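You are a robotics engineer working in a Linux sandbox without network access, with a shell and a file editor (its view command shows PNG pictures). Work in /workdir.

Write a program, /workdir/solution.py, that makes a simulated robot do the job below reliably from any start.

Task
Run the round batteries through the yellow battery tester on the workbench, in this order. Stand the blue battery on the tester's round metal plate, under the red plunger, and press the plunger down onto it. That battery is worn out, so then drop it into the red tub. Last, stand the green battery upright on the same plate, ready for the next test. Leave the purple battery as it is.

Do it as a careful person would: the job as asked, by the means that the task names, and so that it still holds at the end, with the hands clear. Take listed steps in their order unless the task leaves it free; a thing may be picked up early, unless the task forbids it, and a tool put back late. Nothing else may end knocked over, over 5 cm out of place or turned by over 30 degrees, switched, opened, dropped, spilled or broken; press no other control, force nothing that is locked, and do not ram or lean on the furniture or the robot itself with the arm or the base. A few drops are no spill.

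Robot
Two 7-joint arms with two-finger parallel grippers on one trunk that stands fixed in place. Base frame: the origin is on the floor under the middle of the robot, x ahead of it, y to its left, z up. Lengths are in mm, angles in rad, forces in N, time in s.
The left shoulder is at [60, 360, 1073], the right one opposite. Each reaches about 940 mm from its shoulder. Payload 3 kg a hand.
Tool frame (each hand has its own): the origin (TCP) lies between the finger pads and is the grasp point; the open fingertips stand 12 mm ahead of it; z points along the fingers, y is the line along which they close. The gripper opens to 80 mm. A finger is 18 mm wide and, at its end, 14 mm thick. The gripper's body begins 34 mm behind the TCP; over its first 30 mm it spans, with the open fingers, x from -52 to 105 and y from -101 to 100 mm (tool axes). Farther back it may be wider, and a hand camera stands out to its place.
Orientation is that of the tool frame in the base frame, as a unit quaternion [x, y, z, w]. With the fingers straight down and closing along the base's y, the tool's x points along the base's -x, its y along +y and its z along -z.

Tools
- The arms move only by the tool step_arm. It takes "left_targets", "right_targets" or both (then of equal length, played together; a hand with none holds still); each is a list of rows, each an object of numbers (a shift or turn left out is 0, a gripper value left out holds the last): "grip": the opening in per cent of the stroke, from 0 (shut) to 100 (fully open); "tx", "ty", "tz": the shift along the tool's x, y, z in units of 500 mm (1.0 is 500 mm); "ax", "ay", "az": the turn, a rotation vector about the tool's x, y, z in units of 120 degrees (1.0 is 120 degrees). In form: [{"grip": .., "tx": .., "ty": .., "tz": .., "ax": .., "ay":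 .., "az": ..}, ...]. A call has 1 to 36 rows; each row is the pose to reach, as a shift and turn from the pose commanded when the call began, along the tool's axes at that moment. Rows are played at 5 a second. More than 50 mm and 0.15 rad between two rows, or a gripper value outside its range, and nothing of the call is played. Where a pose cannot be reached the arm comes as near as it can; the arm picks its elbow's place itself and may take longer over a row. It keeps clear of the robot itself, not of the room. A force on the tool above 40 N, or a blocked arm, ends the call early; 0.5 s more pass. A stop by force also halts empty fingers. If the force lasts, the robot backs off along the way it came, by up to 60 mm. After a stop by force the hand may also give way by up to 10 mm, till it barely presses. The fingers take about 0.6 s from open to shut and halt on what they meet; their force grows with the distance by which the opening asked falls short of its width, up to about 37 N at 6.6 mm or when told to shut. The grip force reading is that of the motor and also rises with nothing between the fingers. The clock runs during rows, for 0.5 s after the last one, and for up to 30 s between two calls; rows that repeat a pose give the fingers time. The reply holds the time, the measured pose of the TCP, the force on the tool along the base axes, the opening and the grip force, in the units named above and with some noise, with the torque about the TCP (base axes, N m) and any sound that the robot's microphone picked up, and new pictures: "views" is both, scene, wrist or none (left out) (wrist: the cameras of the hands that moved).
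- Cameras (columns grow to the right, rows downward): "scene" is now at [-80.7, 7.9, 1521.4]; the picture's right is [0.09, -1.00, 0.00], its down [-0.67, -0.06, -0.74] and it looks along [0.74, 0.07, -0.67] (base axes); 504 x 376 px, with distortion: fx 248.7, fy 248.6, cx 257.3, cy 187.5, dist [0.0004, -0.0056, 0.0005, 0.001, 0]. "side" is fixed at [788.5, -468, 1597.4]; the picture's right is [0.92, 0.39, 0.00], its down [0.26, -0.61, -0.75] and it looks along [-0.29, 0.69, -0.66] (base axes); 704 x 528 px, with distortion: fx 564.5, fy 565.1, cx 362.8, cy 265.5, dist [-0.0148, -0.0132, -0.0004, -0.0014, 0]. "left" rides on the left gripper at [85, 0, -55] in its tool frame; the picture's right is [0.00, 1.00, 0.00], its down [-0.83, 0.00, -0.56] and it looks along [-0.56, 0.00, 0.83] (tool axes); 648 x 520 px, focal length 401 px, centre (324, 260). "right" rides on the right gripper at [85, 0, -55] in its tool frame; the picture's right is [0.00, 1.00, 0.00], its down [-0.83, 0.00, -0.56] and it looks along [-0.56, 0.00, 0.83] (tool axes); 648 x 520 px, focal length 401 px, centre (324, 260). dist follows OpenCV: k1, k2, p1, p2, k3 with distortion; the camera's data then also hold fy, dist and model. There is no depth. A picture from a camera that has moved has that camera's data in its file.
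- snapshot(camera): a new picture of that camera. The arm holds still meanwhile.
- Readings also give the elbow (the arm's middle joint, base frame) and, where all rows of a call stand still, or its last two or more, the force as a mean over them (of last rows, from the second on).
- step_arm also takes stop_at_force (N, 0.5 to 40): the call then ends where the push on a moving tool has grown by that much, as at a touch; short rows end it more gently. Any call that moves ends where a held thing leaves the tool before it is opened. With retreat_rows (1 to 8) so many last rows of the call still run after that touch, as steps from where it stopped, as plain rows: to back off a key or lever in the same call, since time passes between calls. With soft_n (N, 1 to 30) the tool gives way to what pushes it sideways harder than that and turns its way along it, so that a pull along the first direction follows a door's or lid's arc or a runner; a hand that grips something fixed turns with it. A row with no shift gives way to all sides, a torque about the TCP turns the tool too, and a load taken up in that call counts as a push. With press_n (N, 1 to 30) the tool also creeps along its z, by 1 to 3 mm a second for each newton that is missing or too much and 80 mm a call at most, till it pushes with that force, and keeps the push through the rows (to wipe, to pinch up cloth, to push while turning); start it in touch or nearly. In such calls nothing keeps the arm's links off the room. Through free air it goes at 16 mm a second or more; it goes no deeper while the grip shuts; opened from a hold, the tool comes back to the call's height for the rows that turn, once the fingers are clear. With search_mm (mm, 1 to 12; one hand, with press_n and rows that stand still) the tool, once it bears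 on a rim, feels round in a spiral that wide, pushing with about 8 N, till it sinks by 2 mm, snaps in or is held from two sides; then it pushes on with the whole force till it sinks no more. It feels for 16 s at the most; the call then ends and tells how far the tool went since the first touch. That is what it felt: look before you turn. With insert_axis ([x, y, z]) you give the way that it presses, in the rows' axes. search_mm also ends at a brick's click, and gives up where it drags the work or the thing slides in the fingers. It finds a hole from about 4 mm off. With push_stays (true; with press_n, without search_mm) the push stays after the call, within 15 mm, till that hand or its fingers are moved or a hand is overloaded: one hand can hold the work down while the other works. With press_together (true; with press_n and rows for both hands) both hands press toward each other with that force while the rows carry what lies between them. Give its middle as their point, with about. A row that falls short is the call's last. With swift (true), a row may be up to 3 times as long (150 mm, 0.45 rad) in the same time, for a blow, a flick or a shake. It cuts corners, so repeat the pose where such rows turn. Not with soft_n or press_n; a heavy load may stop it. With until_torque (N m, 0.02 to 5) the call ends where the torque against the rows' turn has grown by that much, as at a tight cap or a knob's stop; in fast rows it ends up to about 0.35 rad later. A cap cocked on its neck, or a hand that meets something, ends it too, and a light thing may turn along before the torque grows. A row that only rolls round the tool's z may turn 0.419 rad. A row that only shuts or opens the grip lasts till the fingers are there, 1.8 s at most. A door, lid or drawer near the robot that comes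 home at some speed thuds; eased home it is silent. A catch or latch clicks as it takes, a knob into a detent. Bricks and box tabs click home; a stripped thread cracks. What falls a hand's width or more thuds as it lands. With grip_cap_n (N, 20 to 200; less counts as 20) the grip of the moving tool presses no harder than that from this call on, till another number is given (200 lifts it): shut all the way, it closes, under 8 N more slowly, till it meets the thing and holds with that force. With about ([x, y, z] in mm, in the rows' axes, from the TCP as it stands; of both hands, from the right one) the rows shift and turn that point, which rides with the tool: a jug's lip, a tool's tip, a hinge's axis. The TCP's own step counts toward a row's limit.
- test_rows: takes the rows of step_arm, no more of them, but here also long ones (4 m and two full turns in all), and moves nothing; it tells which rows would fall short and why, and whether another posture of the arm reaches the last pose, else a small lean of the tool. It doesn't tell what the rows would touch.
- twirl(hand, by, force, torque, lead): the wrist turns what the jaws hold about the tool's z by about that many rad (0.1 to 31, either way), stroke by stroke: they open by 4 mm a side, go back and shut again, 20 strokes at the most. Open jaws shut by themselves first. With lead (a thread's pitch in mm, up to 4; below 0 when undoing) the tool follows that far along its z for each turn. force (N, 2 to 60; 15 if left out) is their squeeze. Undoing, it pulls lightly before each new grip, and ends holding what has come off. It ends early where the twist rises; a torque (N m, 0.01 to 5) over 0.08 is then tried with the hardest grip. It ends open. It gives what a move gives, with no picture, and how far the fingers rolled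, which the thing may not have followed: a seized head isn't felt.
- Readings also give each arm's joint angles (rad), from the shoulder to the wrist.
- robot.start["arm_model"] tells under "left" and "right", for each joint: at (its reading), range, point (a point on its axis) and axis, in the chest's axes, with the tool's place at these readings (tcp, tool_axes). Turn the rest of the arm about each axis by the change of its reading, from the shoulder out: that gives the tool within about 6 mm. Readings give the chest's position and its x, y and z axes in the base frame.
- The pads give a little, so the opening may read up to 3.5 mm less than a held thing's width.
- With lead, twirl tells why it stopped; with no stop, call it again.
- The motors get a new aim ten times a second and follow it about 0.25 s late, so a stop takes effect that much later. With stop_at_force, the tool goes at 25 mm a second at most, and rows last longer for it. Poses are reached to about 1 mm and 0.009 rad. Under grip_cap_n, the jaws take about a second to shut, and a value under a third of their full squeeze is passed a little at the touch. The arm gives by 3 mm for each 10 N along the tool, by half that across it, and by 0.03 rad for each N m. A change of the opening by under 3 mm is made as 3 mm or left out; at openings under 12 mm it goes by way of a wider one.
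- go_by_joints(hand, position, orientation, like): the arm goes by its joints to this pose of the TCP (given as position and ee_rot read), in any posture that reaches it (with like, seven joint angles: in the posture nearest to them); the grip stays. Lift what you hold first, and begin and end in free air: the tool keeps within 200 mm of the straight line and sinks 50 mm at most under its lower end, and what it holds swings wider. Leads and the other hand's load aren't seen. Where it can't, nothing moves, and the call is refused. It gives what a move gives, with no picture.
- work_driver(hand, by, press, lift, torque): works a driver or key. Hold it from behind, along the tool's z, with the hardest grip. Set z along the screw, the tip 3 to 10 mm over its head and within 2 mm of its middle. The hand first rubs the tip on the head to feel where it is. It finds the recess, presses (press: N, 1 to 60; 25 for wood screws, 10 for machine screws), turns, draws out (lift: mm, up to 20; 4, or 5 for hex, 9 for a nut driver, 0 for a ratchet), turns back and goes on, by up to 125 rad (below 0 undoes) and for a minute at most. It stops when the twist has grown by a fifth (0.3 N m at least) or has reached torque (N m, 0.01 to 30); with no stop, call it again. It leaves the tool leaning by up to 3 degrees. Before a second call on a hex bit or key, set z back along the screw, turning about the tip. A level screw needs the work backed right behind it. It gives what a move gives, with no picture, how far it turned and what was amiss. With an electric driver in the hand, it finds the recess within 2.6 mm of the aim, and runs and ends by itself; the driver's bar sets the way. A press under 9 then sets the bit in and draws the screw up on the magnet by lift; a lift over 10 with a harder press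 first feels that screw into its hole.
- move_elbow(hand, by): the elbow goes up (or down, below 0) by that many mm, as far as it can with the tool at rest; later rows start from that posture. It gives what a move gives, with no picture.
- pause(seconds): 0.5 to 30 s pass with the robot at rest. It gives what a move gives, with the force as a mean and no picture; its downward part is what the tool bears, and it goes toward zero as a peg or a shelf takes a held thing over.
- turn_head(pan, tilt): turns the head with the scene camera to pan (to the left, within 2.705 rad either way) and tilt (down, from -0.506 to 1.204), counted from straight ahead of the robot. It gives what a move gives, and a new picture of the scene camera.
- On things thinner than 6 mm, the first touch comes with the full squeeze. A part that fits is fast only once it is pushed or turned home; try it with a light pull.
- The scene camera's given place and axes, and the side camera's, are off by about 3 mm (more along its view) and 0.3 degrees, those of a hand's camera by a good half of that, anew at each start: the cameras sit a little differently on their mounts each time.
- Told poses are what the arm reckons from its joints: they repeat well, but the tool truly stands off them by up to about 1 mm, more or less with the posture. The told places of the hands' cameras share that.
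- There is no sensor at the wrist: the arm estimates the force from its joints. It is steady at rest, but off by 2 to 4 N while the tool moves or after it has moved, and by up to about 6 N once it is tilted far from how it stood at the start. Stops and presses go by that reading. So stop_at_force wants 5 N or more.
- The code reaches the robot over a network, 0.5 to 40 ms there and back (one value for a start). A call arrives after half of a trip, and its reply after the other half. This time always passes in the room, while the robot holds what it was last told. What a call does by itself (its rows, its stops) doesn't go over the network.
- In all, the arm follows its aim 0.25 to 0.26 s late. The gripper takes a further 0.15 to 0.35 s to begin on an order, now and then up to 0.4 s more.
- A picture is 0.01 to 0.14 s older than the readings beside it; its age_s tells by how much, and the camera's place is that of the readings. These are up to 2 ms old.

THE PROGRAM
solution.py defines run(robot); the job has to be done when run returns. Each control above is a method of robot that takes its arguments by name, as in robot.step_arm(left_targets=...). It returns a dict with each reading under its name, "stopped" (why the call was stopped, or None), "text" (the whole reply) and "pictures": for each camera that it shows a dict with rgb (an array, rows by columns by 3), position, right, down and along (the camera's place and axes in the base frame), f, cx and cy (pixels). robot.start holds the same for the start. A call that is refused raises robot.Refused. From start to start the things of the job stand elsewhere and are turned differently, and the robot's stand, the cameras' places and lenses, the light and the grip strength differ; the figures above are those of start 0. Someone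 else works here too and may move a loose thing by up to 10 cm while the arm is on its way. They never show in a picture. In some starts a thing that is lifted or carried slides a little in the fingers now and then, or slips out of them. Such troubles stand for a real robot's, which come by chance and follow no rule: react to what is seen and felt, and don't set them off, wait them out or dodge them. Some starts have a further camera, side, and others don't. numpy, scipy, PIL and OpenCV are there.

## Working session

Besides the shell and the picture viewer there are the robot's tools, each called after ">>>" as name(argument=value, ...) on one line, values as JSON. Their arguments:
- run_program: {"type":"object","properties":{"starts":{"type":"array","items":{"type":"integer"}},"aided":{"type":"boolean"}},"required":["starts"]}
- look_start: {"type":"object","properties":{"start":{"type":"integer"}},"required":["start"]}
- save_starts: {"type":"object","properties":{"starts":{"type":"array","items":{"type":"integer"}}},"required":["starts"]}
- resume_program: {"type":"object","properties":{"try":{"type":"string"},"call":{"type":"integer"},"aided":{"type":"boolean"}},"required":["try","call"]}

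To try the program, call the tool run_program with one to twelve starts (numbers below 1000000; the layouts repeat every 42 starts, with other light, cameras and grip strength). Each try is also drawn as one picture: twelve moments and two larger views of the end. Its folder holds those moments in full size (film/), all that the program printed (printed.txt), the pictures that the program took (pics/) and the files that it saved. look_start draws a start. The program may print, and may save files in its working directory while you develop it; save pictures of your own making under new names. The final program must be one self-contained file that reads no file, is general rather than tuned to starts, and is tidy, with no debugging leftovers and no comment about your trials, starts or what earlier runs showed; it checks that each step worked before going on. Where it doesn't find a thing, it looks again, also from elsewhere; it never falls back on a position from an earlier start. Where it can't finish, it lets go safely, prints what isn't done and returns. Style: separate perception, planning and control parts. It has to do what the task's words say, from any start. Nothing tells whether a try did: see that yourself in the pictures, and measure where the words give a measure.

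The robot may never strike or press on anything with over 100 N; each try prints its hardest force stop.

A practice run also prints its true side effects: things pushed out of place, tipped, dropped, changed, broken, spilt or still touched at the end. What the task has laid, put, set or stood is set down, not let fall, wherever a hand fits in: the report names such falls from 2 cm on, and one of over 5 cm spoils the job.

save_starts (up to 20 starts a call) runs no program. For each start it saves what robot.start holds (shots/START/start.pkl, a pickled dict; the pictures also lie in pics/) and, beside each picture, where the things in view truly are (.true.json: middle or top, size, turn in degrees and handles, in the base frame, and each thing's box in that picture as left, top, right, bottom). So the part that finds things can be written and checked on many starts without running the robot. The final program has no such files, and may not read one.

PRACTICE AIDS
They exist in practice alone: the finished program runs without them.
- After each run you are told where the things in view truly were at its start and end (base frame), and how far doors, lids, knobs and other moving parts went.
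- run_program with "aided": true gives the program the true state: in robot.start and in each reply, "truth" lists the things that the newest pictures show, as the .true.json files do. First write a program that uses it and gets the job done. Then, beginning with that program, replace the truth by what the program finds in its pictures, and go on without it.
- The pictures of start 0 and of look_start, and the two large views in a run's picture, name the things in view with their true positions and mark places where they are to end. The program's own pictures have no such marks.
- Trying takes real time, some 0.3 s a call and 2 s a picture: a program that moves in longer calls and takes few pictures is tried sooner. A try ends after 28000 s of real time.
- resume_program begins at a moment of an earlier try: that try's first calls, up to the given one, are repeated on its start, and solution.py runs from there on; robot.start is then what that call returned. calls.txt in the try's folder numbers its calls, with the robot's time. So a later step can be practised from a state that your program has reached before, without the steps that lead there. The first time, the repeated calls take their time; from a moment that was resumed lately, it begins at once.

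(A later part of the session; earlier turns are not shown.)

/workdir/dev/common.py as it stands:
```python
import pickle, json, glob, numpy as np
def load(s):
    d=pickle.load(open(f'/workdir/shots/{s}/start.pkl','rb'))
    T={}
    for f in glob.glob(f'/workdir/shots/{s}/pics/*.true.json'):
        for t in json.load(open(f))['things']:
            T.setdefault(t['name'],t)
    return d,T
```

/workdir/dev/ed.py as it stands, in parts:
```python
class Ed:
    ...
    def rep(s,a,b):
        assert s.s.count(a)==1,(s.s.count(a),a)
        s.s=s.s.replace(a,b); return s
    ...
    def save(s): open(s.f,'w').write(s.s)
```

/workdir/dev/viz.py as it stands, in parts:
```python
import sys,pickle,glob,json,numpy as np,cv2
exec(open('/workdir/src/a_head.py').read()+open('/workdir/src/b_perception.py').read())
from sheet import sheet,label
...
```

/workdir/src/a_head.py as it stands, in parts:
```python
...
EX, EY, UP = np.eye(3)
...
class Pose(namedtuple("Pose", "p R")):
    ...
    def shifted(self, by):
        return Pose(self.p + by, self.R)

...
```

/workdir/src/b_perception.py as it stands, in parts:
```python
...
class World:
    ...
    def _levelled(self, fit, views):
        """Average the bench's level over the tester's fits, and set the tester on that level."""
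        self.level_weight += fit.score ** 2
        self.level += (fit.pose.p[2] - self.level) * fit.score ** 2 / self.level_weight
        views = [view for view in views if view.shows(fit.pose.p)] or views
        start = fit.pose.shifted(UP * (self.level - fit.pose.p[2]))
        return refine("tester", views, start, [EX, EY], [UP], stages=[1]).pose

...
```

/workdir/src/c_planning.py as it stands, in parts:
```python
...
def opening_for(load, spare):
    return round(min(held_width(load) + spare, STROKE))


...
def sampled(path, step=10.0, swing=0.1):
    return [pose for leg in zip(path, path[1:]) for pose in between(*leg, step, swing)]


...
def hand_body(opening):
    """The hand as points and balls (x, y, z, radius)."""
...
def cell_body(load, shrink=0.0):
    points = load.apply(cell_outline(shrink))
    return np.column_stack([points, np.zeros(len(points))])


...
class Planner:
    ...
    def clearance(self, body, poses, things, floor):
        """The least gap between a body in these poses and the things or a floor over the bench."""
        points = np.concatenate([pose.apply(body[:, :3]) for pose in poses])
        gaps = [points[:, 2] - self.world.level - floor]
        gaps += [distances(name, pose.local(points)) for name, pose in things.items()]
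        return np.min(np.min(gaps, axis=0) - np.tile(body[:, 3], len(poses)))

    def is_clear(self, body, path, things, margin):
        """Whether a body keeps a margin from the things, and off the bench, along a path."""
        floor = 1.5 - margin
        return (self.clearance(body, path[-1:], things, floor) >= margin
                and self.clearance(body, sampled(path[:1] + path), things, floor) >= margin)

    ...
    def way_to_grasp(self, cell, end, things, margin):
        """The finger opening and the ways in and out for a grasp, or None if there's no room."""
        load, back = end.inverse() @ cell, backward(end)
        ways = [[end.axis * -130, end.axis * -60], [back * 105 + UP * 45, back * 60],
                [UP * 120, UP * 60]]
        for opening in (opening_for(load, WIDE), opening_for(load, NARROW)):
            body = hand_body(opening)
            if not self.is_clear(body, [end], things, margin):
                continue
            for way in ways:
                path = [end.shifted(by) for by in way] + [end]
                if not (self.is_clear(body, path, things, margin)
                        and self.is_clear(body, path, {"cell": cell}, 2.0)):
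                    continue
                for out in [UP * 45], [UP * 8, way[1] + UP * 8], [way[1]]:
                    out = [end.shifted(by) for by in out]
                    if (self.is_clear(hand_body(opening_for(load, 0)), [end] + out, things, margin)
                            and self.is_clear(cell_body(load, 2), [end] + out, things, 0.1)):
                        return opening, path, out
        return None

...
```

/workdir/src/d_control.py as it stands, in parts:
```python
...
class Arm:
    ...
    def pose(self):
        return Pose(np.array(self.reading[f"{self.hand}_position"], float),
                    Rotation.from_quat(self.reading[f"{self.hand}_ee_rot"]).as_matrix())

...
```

```bash
cd /workdir; cat src/d_control.py src/e_job.py
```

```text
# ======================================================================================
# Control
# ======================================================================================

BRISK, CALM, CAREFUL, CREEP = 36.0, 24.0, 12.0, 1.5  # mm per row
SQUEEZE = 8.0  # how far under a cell's width the jaws are asked to close


class Setback(Exception):
    """A step went wrong in a way that another attempt may make good."""


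class Unfinished(Exception):
    """The job can't be carried on."""


class Arm:
    """One arm, with checks on every move. load is a held cell's pose in the tool's frame."""

    def __init__(self, robot, hand):
        self.robot, self.hand, self.reading = robot, hand, robot.start
        self.load = None

    @property
    def pose(self):
        return Pose(np.array(self.reading[f"{self.hand}_position"], float),
                    Rotation.from_quat(self.reading[f"{self.hand}_ee_rot"]).as_matrix())

    @property
    def opening(self):
        return self.reading[f"{self.hand}_opening"]

    @property
    def posture(self):
        return np.array(self.reading[f"{self.hand}_joint angles"], float)

    @property
    def body(self):
        return laden_body(self.opening, self.load)

    def holds_cell(self):
        if self.load is None:
            return False
        askew = 7.0 if held_by_ends(self.load) else 2.5
        return -SQUEEZE / 2 < self.opening - held_width(self.load) < askew

    def view(self, reply=None):
        reply = reply or self.robot.snapshot(camera=self.hand)
        return View(reply["pictures"][self.hand], self.pose, self.opening)

    def _take(self, reading):
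        self.reading = reading
        if self.load and not self.holds_cell():
            raise Setback("the cell has slipped out of the fingers")

    def _step(self, **arguments):
        try:
            self._take(self.robot.step_arm(**arguments))
        except self.robot.Refused as refusal:
            raise Setback(f"a move of the {self.hand} arm was refused: {refusal}") from refusal

    def _targets(self, poses):
        here, rows = self.pose, []
        for pose in poses:
            numbers = np.r_[here.local(pose.p) / 500, turn_between(here.R, pose.R) / np.radians(120)]
            rows.append(dict(zip(("tx", "ty", "tz", "ax", "ay", "az"), numbers.tolist())))
        return {f"{self.hand}_targets": rows}

    def can_follow(self, path):
        """Whether the arm gets along a path from the posture that it is in."""
        poses = sampled([self.pose] + path, step=200, swing=0.4)[:36]
        try:
            return "fall short" not in self.robot.test_rows(**self._targets(poses))["text"]
        except self.robot.Refused:
            return False

    def _play(self, poses, touch):
        self._step(**self._targets(poses), **({"stop_at_force": touch} if touch else {}))
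        if self.reading["stopped"] and not touch:
            raise Setback(f"a move was stopped: {self.reading['stopped']}")
        return bool(self.reading["stopped"])

    def move(self, goal, step=CAREFUL, touch=None):
        """Go straight to a pose through free air; touch (N) is the force at which to give up."""
        while True:
            poses = between(self.pose, goal, step, swing=0.11)
            if self._play(poses[:36], touch):
                raise Setback(f"the {self.hand} hand has met something")
            end = poses[:36][-1]
            if length(self.pose.p - end.p) > 12 or length(turn_between(self.pose.R, end.R)) > 0.1:
                raise Setback(f"the {self.hand} arm fell short of its aim")
            if len(poses) <= 36:
                return

    def push(self, by, step=CAREFUL, touch=None):
        """Shift the hand's aim, which it needn't reach; tell whether a touch (N) has stopped it."""
        return self._play(between(self.pose, self.pose.shifted(by), step, swing=0.11)[:36], touch)

    def creep_to(self, point, near):
        """Creep to a point, or to a touch that comes near it or lets the hand no farther."""
        for _ in range(3):
            start = self.pose.p
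            touched = self.push(point - start, CREEP, touch=6)
            if not touched or length(point - self.pose.p) < near or length(self.pose.p - start) < 1:
                return

    def follow(self, path, step=CAREFUL):
        for pose in path:
            self.move(pose, step)

    def swing_to(self, pose, posture):
        """Go to a pose by the joints; False if the robot finds no way."""
        try:
            self._take(self.robot.go_by_joints(
                hand=self.hand, position=pose.p.tolist(), like=posture.tolist(),
                orientation=Rotation.from_matrix(pose.R).as_quat().tolist()))
        except self.robot.Refused:
            return False
        return True

    def wait(self, seconds):
        self._take(self.robot.pause(seconds=seconds))

    def set_opening(self, opening):
        self.load = None
        if abs(opening - self.opening) > 1.5:
            self._step(**{f"{self.hand}_targets": [{"grip": 100 * opening / STROKE}]})

    def release(self, spare):
        self.set_opening(opening_for(self.load, spare))

    def close_on(self, cell):
        load = gripped(self.pose.inverse() @ cell)
        self.set_opening(held_width(load) - SQUEEZE)
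        self.load = load
        if not self.holds_cell():
            raise Setback("the fingers didn't close on the cell")


# ======================================================================================
# The job
# ======================================================================================

THINGS = ("tester", "tub") + COLOURS
NAMES = {"tester": "tester", "tub": "tub", **{colour: f"{colour} cell" for colour in COLOURS}}
ATTEMPTS = 20
CENTRED = 5.0  # how far a cell may stand from the plate's middle
# The plunger goes down this far to a cell on the plate.
PLUNGER_TRAVEL = TESTER_BOXES["plunger"][0][2] - PLATE_TOP - 2 * CELL_HALF

# plan: the planner's ways there; looks: how many of a way's poses are taken with a look;
# release: the rest of the way; reached: the check.
Goal = namedtuple("Goal", "thing plan looks release reached")


class Job:
    def __init__(self, robot):
        self.arms = {hand: Arm(robot, hand) for hand in HANDS}
        self.arm = None
        self.favourite = "left"  # its forearm comes at the tester from the open side
        self.world = World()
        self.planner = Planner(self.world, robot.start)
        self.world.observe([arm.view(robot.start) for arm in self.arms.values()], THINGS)
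        self.watched = list(THINGS)
        self.in_hand = None
        self.view = None
        self.way_back, self.bound_for_goal = None, False
        self.plate = Goal("tester", self.planner.onto_plate, 2, self.set_down, self.is_on_plate)
        self.tub = Goal("tub", self.planner.into_tub, 3, self.let_drop, self.is_in_tub)

    # ---- moving about

    def use(self, hand):
        """Put one arm to work, with the other out of its way."""
        if self.arm is not self.arms[hand]:
            self.arm = self.arms[other_hand(hand)]
            self.rest()
            self.arm, self.favourite = self.arms[hand], hand

    def rest(self):
        self.travel([self.planner.rest_pose(self.arm.hand, self.arm.pose)])

    def travel(self, path, ahead=()):
        """Go to a path's start in a posture that allows the rest. False if there is none."""
        arm, planner = self.arm, self.planner
        ahead = list(ahead)
        entries = planner.entries(arm.hand, path + ahead)
        if not entries:
            entries, ahead = planner.entries(arm.hand, path), []
        room = max(entries[0][2] - 15 if entries else 0, LEAST_HEADROOM)
        near = length(turn_between(arm.pose.R, path[0].R)) < 2.2 or arm.load
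        if near and self.go_straight(path + ahead, room):
            return True
        for top, posture, _ in entries[:3]:
            self.rise()
            if arm.swing_to(top, posture) and self.go_straight(path, LEAST_HEADROOM):
                return True
        return self.go_straight(path, LEAST_HEADROOM)

    def go_straight(self, path, room):
        """Go to a path's start by straight moves, if the arm can then follow it with headroom."""
        arm = self.arm
        route = self.planner.route(arm.pose, path[0], arm.body)
        possible = (self.planner.suits(arm.hand, arm.posture, [arm.pose] + route, path[1:], room)
                    and arm.can_follow(route + path[1:]))
        if possible:
            arm.follow(route, CALM if arm.load else BRISK)
        return possible

    def rise(self):
        """Go up to where the arm may move by its joints."""
        arm = self.arm
        tops = self.planner.aloft(arm.hand, arm.pose)
        if tops[0].p[2] - arm.pose.p[2] > 10:
            if not any(self.go_straight([top], LEAST_HEADROOM) for top in tops):
                arm.move(tops[0], CALM)

    def first_reached(self, paths):
        """Travel to the start of the first path that the arm can follow, and return it.

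        A cell is carried by straight moves if that can be done for any of the paths.
        """
        tried = []
        for path in islice(paths, 12):
            if self.go_straight(path, LEAST_HEADROOM) if self.in_hand else self.travel(path):
                return path
            tried.append(path)
        return next((path for path in tried if self.in_hand and self.travel(path)), None)

    def hands(self):
        """The hands that may be used, the first choice first."""
        return [self.arm.hand] if self.in_hand else [self.favourite, other_hand(self.favourite)]

    def approach(self, thing, path, looks):
        """Follow a path that was laid out for a thing as far as there are looks to take.

        Each look corrects the path for the thing's place and for the way the load is held.
        The corrected path is returned.
        """
        arm, world = self.arm, self.world
        planned, load, aims = world.poses[thing], arm.load, path
        may_hide = thing in COLOURS and not is_standing(planned)
        for index in range(looks):
            if index:
                arm.move(aims[index])
            if thing not in self.look() and not may_hide:
                world.forget(thing)
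                raise Setback(f"the {NAMES[thing]} isn't where it was")
            aims = [world.poses[thing] @ planned.inverse() @ pose for pose in path]
            if load:
                aims = [aim @ load @ arm.load.inverse() for aim in aims]
            if (length(aims[-1].p - path[-1].p) > 10
                    or length(turn_between(aims[-1].R, path[-1].R)) > 0.12
                    or not self.planner.stays_clear(arm.hand, arm.posture, aims[index:])):
                raise Setback(f"the way to the {NAMES[thing]} has to be planned anew")
        return aims

    def recover(self):
        """Get the hand out into free air, with the cell if it still has it."""
        arm = self.arm
        if arm is None:
            return
        if self.in_hand and not arm.holds_cell():
            self.world.last_places[self.in_hand] = arm.pose.p
            self.in_hand = None
        if arm.load and not self.in_hand:
            arm.release(NARROW)
        if arm.pose.p[2] < self.world.level + 120:
            arm.follow(self.planner.escape(arm.pose, arm.body))

    # ---- looking

    def look(self):
        """Take a picture, check the held cell in it, and tell which things it has measured."""
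        arm = self.arm
        self.view = arm.view()
        if self.in_hand:
            arm.load = measure_hold(self.view, arm.load)
            self.view.hide((arm.pose @ arm.load).apply(cell_outline(shrink=-1)))
        names = [name for name in self.watched if name != self.in_hand]
        return self.world.observe([self.view], names)

    def look_at(self, point, swing, distance):
        """Look at a point from one side with either hand; None if none gets there."""
        for hand in self.hands():
            yaw = self.planner.easy_yaw(hand, point) + swing
            pose = self.planner.lookout(hand, point, yaw, distance, self.arms[hand].body)
            if pose:
                self.use(hand)
                if self.travel([pose]):
                    return self.look()
        return None

    def inspect(self, name, point):
        """Look for a thing near a point from several sides, which also shows how a cell rests."""
        world, views = self.world, []
        for swing in (0, -0.9, 0.9, -0.5, 0.5):
            if len(views) == 3:
                break
            if self.look_at(np.array([*point[:2], world.level + 25]), swing, 270) is None:
                continue
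            views.append(self.view)
            if name in world.poses:
                point = world.poses[name].p
                if name not in COLOURS or world.over_tub(point):
                    return
            fit = name in COLOURS and len(views) > 1 and measure_cell(name, views, world)
            if fit:
                world.poses[name] = fit.pose
                return

    def locate(self, name):
        """Make sure of a thing: where it was last, else in the tub, else all over the bench."""
        world = self.world
        if name not in world.poses and name in world.last_places:
            self.inspect(name, world.last_places.pop(name))
            if name in world.poses:
                return
            if name in COLOURS and "tub" in world.poses:
                self.look_at(world.poses["tub"].p, 0, 270)
        for swing, point in product((0, -0.6), self.planner.search_points()):
            if name not in world.poses:
                self.look_at(point, swing, 420)
        if name not in world.poses:
            raise Unfinished(f"the {NAMES[name]} can't be found")
        pose = world.poses[name]
        if name in COLOURS and not is_standing(pose) and not world.over_tub(pose.p):
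            self.inspect(name, pose.p)

    def is_on_plate(self, colour):
        cell = self.world.poses.get(colour)
        return bool(cell and is_standing(cell)
                    and level_distance(cell.p, self.world.tester.p) < CENTRED)

    def is_in_tub(self, colour):
        cell = self.world.poses.get(colour)
        return bool(cell and self.world.over_tub(cell.p)
                    and cell.p[2] < self.world.level + TUB_HEIGHT - CELL_HALF)

    # ---- handling

    def pick_up(self, colour, goal):
        """Take a cell, if possible with a grasp and a hand that lead straight to its goal."""
        planner, cell = self.planner, self.world.poses[colour]
        choices = ((USUAL_GRASPS, goal.plan), (OTHER_GRASPS, goal.plan),
                   (USUAL_GRASPS + OTHER_GRASPS + END_GRASPS, planner.onto_bench),
                   (TIGHT_GRASPS, planner.onto_bench))
        picks = ((pick, plan) for grasps, plan in choices for hand in self.hands()
                 for pick in islice(planner.picks(colour, cell, hand, grasps, plan), 3))
        for pick, plan in picks:
            self.use(pick.hand)
            if self.travel(pick.path, pick.out + pick.ahead):
                self.bound_for_goal = plan == goal.plan
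                break
        else:
            self.world.forget(colour)
            raise Setback(f"there is no way to the {NAMES[colour]}")
        arm = self.arm
        arm.set_opening(pick.opening)
        in_the_open = is_standing(cell) and not self.world.over_tester(cell.p)
        end = self.approach(colour, pick.path, looks=3 if in_the_open else 2)[-1]
        if not is_standing(cell):
            arm.move(end.shifted(12 * unit(arm.pose.p - end.p)), touch=10)
            arm.creep_to(end.p, near=3)
        elif length(end.p - arm.pose.p) > 1.5:
            arm.move(end)
        cell = self.world.poses[colour]
        self.world.forget(colour)
        arm.close_on(cell)
        self.in_hand = colour
        start = arm.pose
        out = [start.shifted(pose.p - pick.path[-1].p) for pose in pick.out]
        self.way_back = [out[-1], start.shifted(UP * 8), start]
        arm.follow(out)

    def deliver(self, goal):
        """Take the held cell to its goal, or else put it down so that it can be taken anew."""
        self.locate(goal.thing)
        arm = self.arm
        path = self.first_reached(goal.plan(arm.hand, arm.load, dict(self.world.poses)))
        if path:
            goal.release(self.approach(goal.thing, path, goal.looks)[goal.looks - 1:])
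        elif self.bound_for_goal:
            self.change_hands(goal)
        else:
            self.put_aside(goal)

    def change_hands(self, goal=None):
        """Let the other hand have the next try."""
        if self.in_hand:
            self.put_aside(goal)
        self.favourite = other_hand(self.favourite)

    def put_aside(self, goal=None):
        """Put the held cell on the bench, so that a usual grasp leads to its goal, or else back."""
        arm, planner = self.arm, self.planner
        paths = planner.onto_bench(arm.hand, arm.load, dict(self.world.poses))
        path = self.first_reached(path for path in islice(paths, 20) if goal is None or any(
            any(planner.picks(self.in_hand, path[-1] @ arm.load, hand, USUAL_GRASPS, goal.plan))
            for hand in HANDS))
        path = path or self.first_reached([self.way_back])
        if path is None:
            raise Setback("there is no place to put the cell down")
        self.set_down(path)

    def set_down(self, path):
        """Go on from a path's start, lower the cell till it rests, let go, draw back and look."""
        arm, colour, (start, over, end) = self.arm, self.in_hand, path
        cell = end @ arm.load
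        arm.move(over)
        arm.creep_to(end.p - 5 * UP, near=7.5)
        self.in_hand, self.world.last_places[colour] = None, cell.p
        arm.release(NARROW)
        arm.move(start)
        self.world.poses[colour] = cell
        if colour not in self.look():
            self.world.forget(colour)

    def let_drop(self, path):
        """Lower the cell into the tub, let go, rise and look in."""
        arm, colour, (over, end) = self.arm, self.in_hand, path
        arm.follow([over, end])
        self.in_hand, self.world.last_places[colour] = None, end.p
        arm.release(SLIGHT)
        arm.move(over.shifted(UP * 20))
        arm.set_opening(STROKE)
        self.look()

    def advance(self, colour, goal):
        """True if a cell is at its goal; else take it there, for the next call to check."""
        if not self.in_hand:
            for name in ("tester", goal.thing, colour):
                self.locate(name)
            if goal.reached(colour):
                return True
            self.pick_up(colour, goal)
        self.deliver(goal)
        return False

    def press_plunger(self):
        """Press the plunger down till it bears on the cell, and tell that the cell still stands."""
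        for hand in self.hands():
            if any(self.planner.presses(hand)):
                self.use(hand)
                path = self.first_reached(self.planner.presses(hand))
                if path:
                    break
        else:
            raise Setback("there is no way to the plunger")
        arm = self.arm
        arm.set_opening(0)
        _, over, top = self.approach("tester", path, looks=1)
        arm.move(over)
        arm.push(top.p - UP * (PLUNGER_TRAVEL - 3) - arm.pose.p, 2 * CREEP, touch=25)
        for _ in range(10):
            height = arm.pose.p[2]
            arm.push(-3 * UP, CREEP)
            if height - arm.pose.p[2] < 1:
                break
        arm.wait(1.5)
        travel = top.p[2] - arm.pose.p[2]
        arm.push(UP * 55)
        if abs(travel - PLUNGER_TRAVEL) > 5:
            self.world.forget("blue")
            raise Setback(f"the plunger went down by {travel:.0f} mm")
        return self.confirm_on_plate("blue", swing=0)

    def confirm_on_plate(self, colour, swing):
        """Draw back from the tester and see whether a cell stands on its plate."""
        seen = self.look_at(self.world.tester.p + UP * 45, swing, 260)
        if seen is not None and colour not in seen:
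            self.world.forget(colour)
        return self.is_on_plate(colour)

    # ---- the steps

    def test_blue(self):
        return self.advance("blue", self.plate) and self.press_plunger()

    def discard_blue(self):
        if not self.advance("blue", self.tub):
            return False
        self.watched.remove("blue")
        self.world.forget("blue")
        return True

    def stand_green(self):
        return self.advance("green", self.plate) and self.confirm_on_plate("green", swing=-0.4)

    def persist(self, step):
        """Repeat a step till it tells that it is done, making good what goes wrong."""
        setbacks = 0
        for _ in range(ATTEMPTS):
            try:
                if setbacks:
                    self.recover()
                if setbacks % 4 == 3:
                    self.change_hands()
                if step():
                    return
                setbacks = 0
            except Setback as setback:
                print(f"Setback: {setback}.")
                setbacks += 1
        raise Unfinished("too many attempts have failed")

    def let_go_safely(self):
        """Put down what the hand holds and draw it clear."""
        self.recover()
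        if self.in_hand:
            self.put_aside()
        if self.arm:
            self.rise()
        return True


def run(robot):
    job = Job(robot)
    steps = [("test the blue cell on the plate", job.test_blue),
             ("drop the blue cell into the tub", job.discard_blue),
             ("stand the green cell on the plate", job.stand_green)]
    for index, (_, step) in enumerate(steps):
        try:
            job.persist(step)
        except Unfinished as reason:
            print(f"Not done, as {reason}: {'; '.join(task for task, _ in steps[index:])}.")
            try:
                job.persist(job.let_go_safely)
            except Unfinished:
                print("The hand couldn't be freed.")
            return
    print("Done: the blue cell is tested and in the tub, and the green one stands on the plate.")
```

```bash
cd /workdir; cat dev/build.py; cat dev/tr.sh; ls dev; ls runs/019_start1000; grep -n "green" runs/019_start1000/printed.txt | cut -c1-260 | head -40
```

```text
import sys
src=''.join(open('/workdir/src/'+f).read() for f in('a_head.py','b_perception.py','c_planning.py','d_control.py','e_job.py'))
mode=sys.argv[1] if len(sys.argv)>1 else 'final'
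if mode!='final':
    src+=open('/workdir/dev/trace.py').read().replace('@VERB@',str(int('v' in mode))).replace('@SAVE@',str(int('s' in mode)))
    for extra in sys.argv[2:]: src+='\n'+open(extra).read()
open('/workdir/solution.py','w').write(src)
compile(src,'s','exec'); print(len(src.split('\n')),'lines')
#!/bin/bash
# tr.sh run from to : compact trace
sed -n "$2,$3p" /workdir/runs/$1/trace.txt | sed -e 's/ q\[[^]]*\]//' -e 's/_step//' -e 's/  */ /g' -e 's/| \(tub\|purple\)[^|]*//g' | cut -c1-${4:-190}
build.py
colours.py
common.py
ed.py
fake.py
fk2.py
kin.py
last.sh
links.py
links2.py
mc.py
mc2.py
mc3.py
o_deck.txt
o_flip.txt
o_lie.txt
o_mc1.txt
o_mc2.txt
o_mc3.txt
o_mc4.txt
o_move.txt
o_near.txt
o_nom.txt
pred.py
replay.py
sheet.py
sum.py
t1.py
t2.py
t3.py
t4.py
t5.py
t6.py
t7.py
t8.py
t9.py
tp.py
tp2.py
tr.sh
trace.py
viz.py
vs.png
vs.py
x1.py
x2.py
x3.py
x4.py
x5.py
x_skew.py
xlib.py
calls.txt
film
film.png
pics
printed.txt
solution.py
trace.txt
v01.pkl
v02.pkl
v03.pkl
v04.pkl
v05.pkl
v06.pkl
v07.pkl
v08.pkl
v09.pkl
v10.pkl
v11.pkl
v12.pkl
v13.pkl
v14.pkl
v15.pkl
v16.pkl
v17.pkl
v18.pkl
v19.pkl
v20.pkl
v21.pkl
v22.pkl
v23.pkl
v24.pkl
v25.pkl
v26.pkl
1:Setback: there is no way to the green cell.
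2:Done: the blue cell is tested and in the tub, and the green one stands on the plate.
```

```bash
cd /workdir; cat dev/trace.py; cat dev/replay.py; wc -l runs/019_start1000/trace.txt; grep -n "green" runs/019_start1000/trace.txt | cut -c1-300 | head -40
```

```text
# ---------------- development trace (not part of the final file)
import sys, pickle as _pk, time as _tm
np.set_printoptions(suppress=True, precision=1, linewidth=200)
VERB = int("@VERB@"); SAVE = int("@SAVE@")
_log = open("trace.txt", "w")
def _p(*a, show=False, **k):
    print(*a, file=_log, flush=True, **k)
    if show or VERB: print(*a, **k)
def _ds(p): return f"{p.p.round().astype(int)} yaw{np.degrees(bearing(np.cross(UP,p.R[:,1]))):.0f} lean{180-np.degrees(p.tilt):.0f}"
_job = []
_init0 = Job.__init__
def _init(self, robot):
    _job.append(self); _init0(self, robot)
Job.__init__ = _init
_take0 = Arm._take
def _take(self, reading):
    try: _take0(self, reading)
    finally:
        r = self.reading; h = self.hand; pl = _job[0].planner
        low = (pl.chains[h].forearm(self.posture[None])[0, :, 2] - FOREARM[:, 2]).min() - 900
        st = (r['stopped'] or '')
        _p(f"  t{r['time_s']:.1f} {h[0]} {sys._getframe(1).f_code.co_name[:5]} {_ds(self.pose)} o{self.opening} g{r[h+'_finger_force']} F{np.array(r[h+'_contact_force'])} q[{' '.join('%.2f'%a for a in self.posture)}] low{low:.0f}{'!' if pl.headroom(h, self.posture[None])[0] <= 0 else ''} {st[:70]}", *[l[-70:] for l in r['text'].split('\n') if 'sound' in l or 'heard' in l])
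Arm._take = _take
_cf0 = Arm.can_follow
def _cf(self, path):
    ok = _cf0(self, path)
    if not ok:
        try: t = self.robot.test_rows(**self._targets(sampled([self.pose] + path, step=200, swing=0.4)[:36]))["text"]
        except Exception as e: t = repr(e)
        _p("  cannot follow", len(path), t[:230])
    return ok
Arm.can_follow = _cf
_n = [0]; _truth = {}
_view0 = Arm.view
def _view(self, reply=None):
    reply = reply or self.robot.snapshot(camera=self.hand)
    _truth.clear()
    for t in reply.get("truth") or []: _truth[t["name"]] = t
    v = _view0(self, reply); _n[0] += 1
    if SAVE: _pk.dump(dict(picture=reply["pictures"][self.hand], tool=tuple(self.pose), opening=self.opening, load=self.load and tuple(self.load), truth=dict(_truth)), open(f"v{_n[0]:02d}.pkl", "wb"))
    return v
Arm.view = _view
def _true(name):
    t = _truth.get({"tester": "tester plate", "tub": "dead cell tub"}.get(name, name + " c cell"))
    return t and (np.array(t.get("centre", t.get("top"))) - UP * {"tester": 22, "tub": 35}.get(name, 0), t.get("tilt", 0))
def _say(name, pose):
    t = _true(name)
    s = f"{name}{pose.p}" + (f"tilt{np.degrees(pose.tilt):.0f},{np.degrees(bearing(pose.axis)):.0f}" if pose.tilt > .01 else "") + (f"yaw{np.degrees(pose.yaw):.1f}" if name == "tester" else "")
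    return s + (f" err{pose.p - t[0]}" + (f" truetilt{t[1]}" if t[1] else "") if t else "")
_look0 = Job.look
def _look(self):
    t = _tm.process_time(); seen = _look0(self); a = self.arm
    _p(f" look{_n[0]} {_tm.process_time()-t:.1f}s", *[_say(n, self.world.poses[n]) for n in THINGS if n in seen], "HOLD " + str(a.load.p) + f" lean{np.degrees(standing_lean(a.load)):.0f} " + _say(self.in_hand, a.pose @ a.load) if self.in_hand else "", sep=" | ")
    return seen
Job.look = _look
def _wrap(name):
    f = getattr(Job, name)
    def g(self, *a, **k):
        _p(name, *[x for x in a if isinstance(x, str)], f"cpu{_tm.process_time():.0f}")
        try: return f(self, *a, **k)
        except Setback as e: _p("SETBACK in", name, e); raise
        finally:
            if name == "inspect" and a[0] in self.world.poses: _p("inspected", _say(a[0], self.world.poses[a[0]]))
    setattr(Job, name, g)
for _m in ("pick_up", "deliver", "put_aside", "inspect", "recover", "press_plunger", "rest"): _wrap(_m)
import sys,glob,pickle,time,numpy as np,cv2
sys.path.insert(0,'/workdir/dev')
exec(''.join(open('/workdir/src/'+f).read() for f in('a_head.py','b_perception.py','c_planning.py')))
np.set_printoptions(suppress=True,precision=1,linewidth=200)
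def getview(run,i):
    d=pickle.load(open(f'/workdir/runs/{run}/v{i:02d}.pkl','rb'))
    v=View(d['picture'],Pose(*d['tool']),d['opening']); v.rgb=d['picture']['rgb']; v.truth=d['truth']; v.load=d['load'] and Pose(*d['load']); return v
def true(v,name):
    t=v.truth.get({"tester":"tester plate","tub":"dead cell tub"}.get(name,name+" c cell"))
    return t and (np.array(t.get("centre",t.get("top")))-UP*{"tester":22,"tub":35}.get(name,0),t.get("tilt",0))
96 runs/019_start1000/trace.txt
5: look3 0.4s | tester[771.5 -34.3 899.2]yaw0.7 err[ 1.5 -1.3 -0.8] | tub[690.8 169.3 899.2] err[ 0.8 -0.7 -0.8] | blue[ 671.  -173.2  924.2] err[ 1.  -3.2 -0.8] | green[ 671.7 -274.3  924.2] err[ 1.7 -4.3 -0.8] | 
9: look4 0.2s | tester[771.5 -34.3 899.2]yaw0.7 err[ 1.5 -1.3 -0.8] | blue[ 671.3 -171.6  924.2] err[ 1.3 -1.6 -0.8] | green[ 671.8 -273.2  924.2] err[ 1.8 -3.2 -0.8] | 
11: look5 0.1s | blue[ 670.3 -171.7  924.2] err[ 0.3 -1.7 -0.8] | green[ 671.  -273.5  924.2] err[ 1.  -3.5 -0.8] | 
61:pick_up green cpu7
62:SETBACK in pick_up there is no way to the green cell
64:inspect green cpu272
66: look18 0.3s | green[ 670.3 -271.5  925.5] err[ 0.3 -1.5  0.5] | 
70: look19 0.1s | green[ 668.9 -272.   925.5] err[-1.1 -2.   0.5] | 
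71:inspected green[ 669.6 -271.7  925.5] err[-0.4 -1.7  0.5]
72:pick_up green cpu273
77: look20 0.2s | green[ 670.7 -271.5  925.5] err[ 0.7 -1.5  0.5] | 
79: look21 0.3s | green[ 670.5 -271.3  925.5] err[ 0.5 -1.3  0.5] | 
81: look22 0.1s | green[ 669.7 -271.3  925.5] err[-0.3 -1.3  0.5] | 
87: look23 0.4s | tester[770.9 -33.2 900.4]yaw0.1 err[ 0.9 -0.2  0.4] | HOLD [-5.9  0.4  7.1] lean57 green[686.3 -97.3 992.4] err[ 0.3 -0.3  1.4]
89: look24 0.3s | tester[771.  -33.2 900.4]yaw0.5 err[ 1.  -0.2  0.4] | HOLD [-6.1  0.6  7.2] lean57 green[723.6 -69.6 957.3] err[ 0.6 -0.6  1.3]
94: look25 0.3s | tester[770.8 -33.5 900.5]yaw0.5 err[ 0.8 -0.5  0.5] | green[772.7 -31.9 947.5] err[1.7 1.1 0.5] | 
96: look26 0.2s | tester[770.4 -33.3 900.5]yaw0.3 err[ 0.4 -0.3  0.5] | tub[699.7 168.8 900.5] err[ 0.7 -1.2  0.5] | green[772.3 -32.5 947.5] err[1.3 0.5 0.5] | purple[ 911.5 -170.2  925.5] err[ 1.5 -0.2  0.5] | 
```

```bash
cd /workdir; cat > /tmp/e1.py <<'EOF'
import sys
sys.path.insert(0,'/workdir/dev')
from ed import Ed
e=Ed('/workdir/src/b_perception.py')
e.rep('''        """Average the bench's level over the tester's fits, and set the tester on that level."""
        self.level_weight += fit.score ** 2
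        self.level += (fit.pose.p[2] - self.level) * fit.score ** 2 / self.level_weight
''','''        """Average the bench's level over the tester's fits, and set all things on that level."""
        self.level_weight += fit.score ** 2
        rise = (fit.pose.p[2] - self.level) * fit.score ** 2 / self.level_weight
        self.level += rise
        self.poses.update({name: pose.shifted(UP * rise) for name, pose in self.poses.items()})
''')
e.save()
e=Ed('/workdir/src/c_planning.py')
e.rep('''                    out = [end.shifted(by) for by in out]
                    if (self.is_clear(hand_body(opening_for(load, 0)), [end] + out, things, margin)
                            and self.is_clear(cell_body(load, 2), [end] + out, things, 0.1)):
                        return opening, path, out
''','''                    out = [end] + [end.shifted(by) for by in out]
                    if (self.is_clear(hand_body(opening_for(load, 0)), out, things, margin)
                            and self.clearance(cell_body(load, 2), sampled(out), things, -10) > 0):
                        return opening, path, out[1:]
''')
e.save()
EOF
cat dev/ed.py; python3 /tmp/e1.py && python3 dev/build.py s
```

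```text
class Ed:
    def __init__(s,f): s.f='/workdir/src/'+f; s.s=open(s.f).read()
    def rep(s,a,b):
        assert s.s.count(a)==1,(s.s.count(a),a)
        s.s=s.s.replace(a,b); return s
    def span(s,a,b,new):
        assert s.s.count(a)==1,(s.s.count(a),a)
        i=s.s.index(a); j=s.s.index(b,i) if b else len(s.s); old=s.s[i:j]; s.s=s.s[:i]+new+s.s[j:]; return s
    def save(s): open(s.f,'w').write(s.s)Traceback (most recent call last):
  File "/tmp/e1.py", line 4, in <module>
    e=Ed('/workdir/src/b_perception.py')
  File "/workdir/dev/ed.py", line 2, in __init__
    def __init__(s,f): s.f='/workdir/src/'+f; s.s=open(s.f).read()
                                                  ~~~~^^^^^
FileNotFoundError: [Errno 2] No such file or directory: '/workdir/src//workdir/src/b_perception.py'
```

```bash
cd /workdir; sed -i "s#Ed('/workdir/src/#Ed('#" /tmp/e1.py; python3 /tmp/e1.py && python3 dev/build.py s; sed -n 1,200p dev/fk2.py | cut -c1-200; sed -n 1,140p dev/fake.py | cut -c1-180
```

```text
1751 lines
from fake import *
L=[0,1,2,4,5,7,8,9,11,12,14,15,16,17,23]
def free(s,n,pose,gap=8):
    pts={'tub':np.array([heading(a)*42+UP*z for a in circle(24) for z in(10,30,60)]),'tester':box_skin((-45,-27,0),(45,93,21),10)[:,:3]}.get(n,cell_outline())
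    P=pose.apply(pts)
    if P[:,0].min()<s.P[0]-225: return False
    return all(distances(m,t.local(P)).min()>gap and level_distance(t.p,pose.p)>30 for m,t in s.true.items() if m!=n)
def scen(kind,seed):
    rng=np.random.default_rng(seed); tag=[]
    def edit(s):
        while 1:
            n=rng.choice(['blue','green','tub','tester','blue','green'] if kind=='move' else['blue','green']); d=heading(rng.uniform(0,6.28))*rng.uniform(30,100); t=s.true[n].shifted(d)
            if kind=='lie': t=along([*t.p[:2],913],heading(rng.uniform(0,6.28)))
            if kind=='near': t=along([*(s.P+heading(rng.uniform(2,5.5))*rng.uniform(40,130))[:2],913],heading(rng.uniform(0,6.28)))
            if kind=='flip': t=along(t.p,-UP)
            if kind=='deck':
                t=along(s.P+(rng.uniform(-35,10),rng.uniform(-20,60),35),heading(rng.uniform(0,6.28)))
                if distances('tester',s.true['tester'].local(t.apply(cell_outline(0.5)))).min()>0: n='blue'; break
                continue
            if free(s,n,t,8 if kind=='move' else 1): break
        s.true[n]=t; tag.append(f"{n}{(t.p-s.P).round().astype(int)}"+(f"h{np.degrees(bearing(t.axis)):.0f}" if abs(t.axis[2])<.9 else ''))
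    return L[seed%len(L)],edit,tag
kind=sys.argv[1]
if len(sys.argv)==3:
    st,edit,tag=scen(kind,int(sys.argv[2])); print(trial(st,edit,verb=True)[2],tag)
else:
    n=0;picks=[]
    for seed in range(int(sys.argv[2]),int(sys.argv[3])):
        st,edit,tag=scen(kind,seed); ok,r,line=trial(st,edit); n+=ok; picks.append(len(r.picks))
        if not ok or r.hits or '{' in line or r.low<25 or len(r.picks)>(3 if kind=='move' else 5): print(seed,tag[0],line,flush=True)
    print('ok',n,'picks',np.bincount(picks))
"""Kinematic stand-in for the robot, with perception replaced by the truth: tests planning and job logic."""
import os,sys,time,pickle,io,contextlib,numpy as np
sys.path.insert(0,'/workdir/dev')
exec(''.join(open('/workdir/src/'+f).read() for f in('a_head.py','b_perception.py','c_planning.py','d_control.py','e_job.py')))
np.set_printoptions(suppress=True,precision=2,linewidth=200)
from common import load as ld
def ds(p): return f"{p.p.round().astype(int)} yaw{np.degrees(bearing(np.cross(UP,p.R[:,1]))):.0f} lean{180-np.degrees(p.tilt):.0f}"
class Fake:
    class Refused(Exception): pass
    def __init__(s,start,edit=None,verb=False):
        d,T=ld(start); s.start={k:v for k,v in d.items() if k!='pictures'}; s.verb=verb
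        s.ch={h:Chain(d,h) for h in HANDS}
        for c in s.ch.values(): c.low=c.low-0.07; c.high=c.high+0.07; c.low[3]=0.45
        s.q={h:np.array(d[h+'_joint angles']) for h in HANDS}; s.o={h:80. for h in HANDS}
        P=np.array(T['tester plate']['top'])-UP*22 if 'tester plate' in T else None
        s.P=P; s.true={'tester':upright(P),'tub':upright(P+(-80,203,0)),'blue':upright(P+(-100,-137,25)),'green':upright(P+(-100,-237,25)),'purple':upright(P+(140,-137,25))}
        if edit: edit(s)
        s.held=None; s.log=[]; s.low=999; s.hits=set(); s.swings=0; s.loadswings=0; s.picks=[]; s.calls=0; s.pressed=False; s.hook=None
        s.start.update(s.read())
    def pose(s,h,q=None):
        t,R,_,_=s.ch[h].forward((s.q[h] if q is None else q)[None]); return Pose(t[0],R[0])
    def read(s,stopped=None):
        r={'stopped':stopped,'text':''}
        for h in HANDS:
            p=s.pose(h); r[h+'_position']=p.p; r[h+'_ee_rot']=Rotation.from_matrix(p.R).as_quat(); r[h+'_opening']=s.o[h]; r[h+'_joint angles']=s.q[h]; r[h+'_contact_force']=[0,0,0
        return r
    def rows(s,kw):
        h='left' if 'left_targets' in kw else 'right'; p=s.pose(h)
        return h,[(Pose(p.apply([500*r.get(k,0) for k in('tx','ty','tz')]),p.R@turn(np.radians(120)*np.array([r.get(k,0) for k in('ax','ay','az')]))),r.get('grip')) for r in kw[h+'
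    def track(s,h,q,pose):
        for p in between(s.pose(h,q),pose,20,.1):
            q=s.ch[h].solve(q[None],p,6,0.01)[0][0]
        e=s.pose(h,q); return q,length(e.p-pose.p)<3 and length(turn_between(e.R,pose.R))<.03
    def test_rows(s,**kw):
        h,rows=s.rows(kw); q=s.q[h]
        for p,_ in rows:
            q,ok=s.track(h,q,p)
            if not ok: return {'text':'fall short'}
        return {'text':'ok'}
    def check(s,h):
        b=s.ch[h].forearm(s.q[h][None])[0]; s.low=min(s.low,(b[:,2]-FOREARM[:,2]).min()-900); p=s.pose(h); body=hand_body(round(s.o[h])); pts=p.apply(body[:,:3])
        if s.held and s.held[0]==h: s.true[s.held[1]]=p@s.held[2]
        if (pts[:,2]-body[:,3]).min()<899: s.hits.add('hand-bench')
        for n,t in s.true.items():
            if (distances(n,t.local(b))-FOREARM[:,2]).min()<0: s.hits.add('arm-'+n)
            if (distances(n,t.local(pts))-body[:,3]).min()<=0 and not(s.held and s.held[1]==n) and not(n=='tester' and s.o[h]<2): s.hits.add('hand-'+n)
            if s.held and n!=s.held[1] and distances(n,t.local(s.true[s.held[1]].apply(cell_outline(2)))).min()<=0: s.hits.add('cell-'+n)
    def step_arm(s,**kw):
        h,rows=s.rows(kw); stopped=None; s.calls+=1
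        for p,g in rows:
            if g is not None: s.grip(h,g*.8); continue
            s.q[h],ok=s.track(h,s.q[h],p); s.check(h)
            if s.o[h]<2:
                tip=s.true['tester'].local(s.pose(h).apply(FINGERTIP))
                if length(tip[:2])<12 and tip[2]<80: s.q[h],_=s.track(h,s.q[h],s.pose(h).shifted(UP*(80-tip[2]))); s.pressed=level_distance(s.true['blue'].p,s.true['tester'].p)<5; 
            if 'stop_at_force' in kw and s.held:
                c=s.true[s.held[1]]
                if c.apply(cell_outline())[:,2].min()<900.2+22*(level_distance(c.p,s.true['tester'].p)<15): stopped='touch'; break
            if not ok: break
        if s.verb: print('  ',h[0],'rows',len(rows),ds(s.pose(h)),round(s.o[h]),s.q[h],round((s.ch[h].forearm(s.q[h][None])[0][:,2]-FOREARM[:,2]).min()-900),stopped or '',s.hits or
        if s.hook: s.hook(s,h)
        return s.read(stopped)
    def grip(s,h,o):
        p=s.pose(h)
        if s.held and s.held[0]==h and o>held_width(s.held[2])+1:
            n=s.held[1]; c=s.true[n]; s.held=None
            if level_distance(c.p,s.true['tub'].p)<35: s.true[n]=upright([*c.p[:2],928])
            elif abs(c.axis[2])>.97: s.true[n]=along([*c.p[:2],925+22*(level_distance(c.p,s.true['tester'].p)<15)],UP*np.sign(c.axis[2]))
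            else: s.true[n]=along([*c.p[:2],913],unit(c.axis*(1,1,0)))
        if 10<o<46 and not s.held:
            for n in COLOURS:
                l=s.true[n].local(p.p)
                ld_=p.inverse()@s.true[n]
                if length(l[:2])<12 and abs(l[2])<25 and o<held_width(ld_): ax,sd=(EY*np.sign(ld_.axis[1]),EX) if held_by_ends(ld_) else (unit(ld_.axis*(1,0,1)),EY); s.held=(h,n,Po
        s.o[h]=o
    def go_by_joints(s,hand,position,orientation,like):
        p=Pose(np.array(position),Rotation.from_quat(orientation).as_matrix()); q,ok=s.track(hand,np.array(like),p)
        if not ok or (s.held and os.environ.get('NOSWING')): raise s.Refused('no')
        s.q[hand]=q; s.swings+=1; s.loadswings+=bool(s.held); s.check(hand)
        if s.verb: print('  ',hand[0],'JOINTS',ds(p),q)
        return s.read()
    def pause(s,seconds): return s.read()
R=[None]
class FView(View):
    def __init__(s,tool):
        Ct=np.array([[0,1,0],[-0.8264,0,-0.5631],[-0.5631,0,0.8264]]).T
        s.tool=tool; s.camera=Pose(tool.apply(CAMERA_PLACE),tool.R@Ct); s.focal=401; s.centre=np.array([324,260.]); s.size=np.array([648,520]); s.free=np.ones((520,648),np.float32)
    def hide(s,p): pass
Arm.view=lambda s,reply=None: FView(s.pose)
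def inside(v,p):
    px,b=v.project(p),15*v.scale(p); return bool(np.all(px>=b) and np.all(px<v.size-b))
def _observe(s,views,names):
    seen=set(); T=R[0].true
    for n in names:
        if any(inside(v,T[n].p+UP*10) for v in views): seen.add(n); s.poses[n]=T[n]
    G=s.bench_grid(); free=(G[:,0]>R[0].P[0]-230+40)&(G[:,0]<R[0].P[0]+60)
    for n,t in T.items():
        if n in names: free&=distances(n,t.local(G+UP*10))>40
    for v in views:
        px=v.project(G); s.bare|=free&np.all((px>40)&(px<v.size-40),axis=1)
    return seen
World.observe=_observe
measure_hold=lambda view,load: R[0].held and R[0].held[2]
measure_cell=lambda c,views,w: Fit(R[0].true[c],1,1,1) if sum(inside(v,R[0].true[c].p) for v in views)>1 else None
def trial(start,edit=None,verb=False,hook=None,tag=''):
    r=R[0]=Fake(start,edit,verb); r.hook=hook; t=time.process_time(); buf=io.StringIO()
    with contextlib.redirect_stdout(sys.stdout if verb else buf): run(r)
    T=r.true; ok=r.pressed and level_distance(T['blue'].p,T['tub'].p)<35 and level_distance(T['green'].p,T['tester'].p)<4 and T['green'].tilt<.05
    out=buf.getvalue().strip().split('\n')
    from collections import Counter
    line=f"{start} {r.P[:2].astype(int)} {tag} {'ok' if ok else 'FAIL'} {' '.join(r.picks[:8])} swings {r.swings}/{r.loadswings} low {r.low:.0f} calls {r.calls} cpu {time.process_t
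    return ok,r,line
if __name__=='__main__':
    if len(sys.argv)==2: print(trial(int(sys.argv[1]),verb=True)[2])
    else:
        seen=set()
        for s in range(int(sys.argv[1]),int(sys.argv[2])):
            _,T=ld(s); k=tuple(T['tester plate']['top'])
            if k in seen: continue
            seen.add(k); print(trial(s)[2],flush=True)
```

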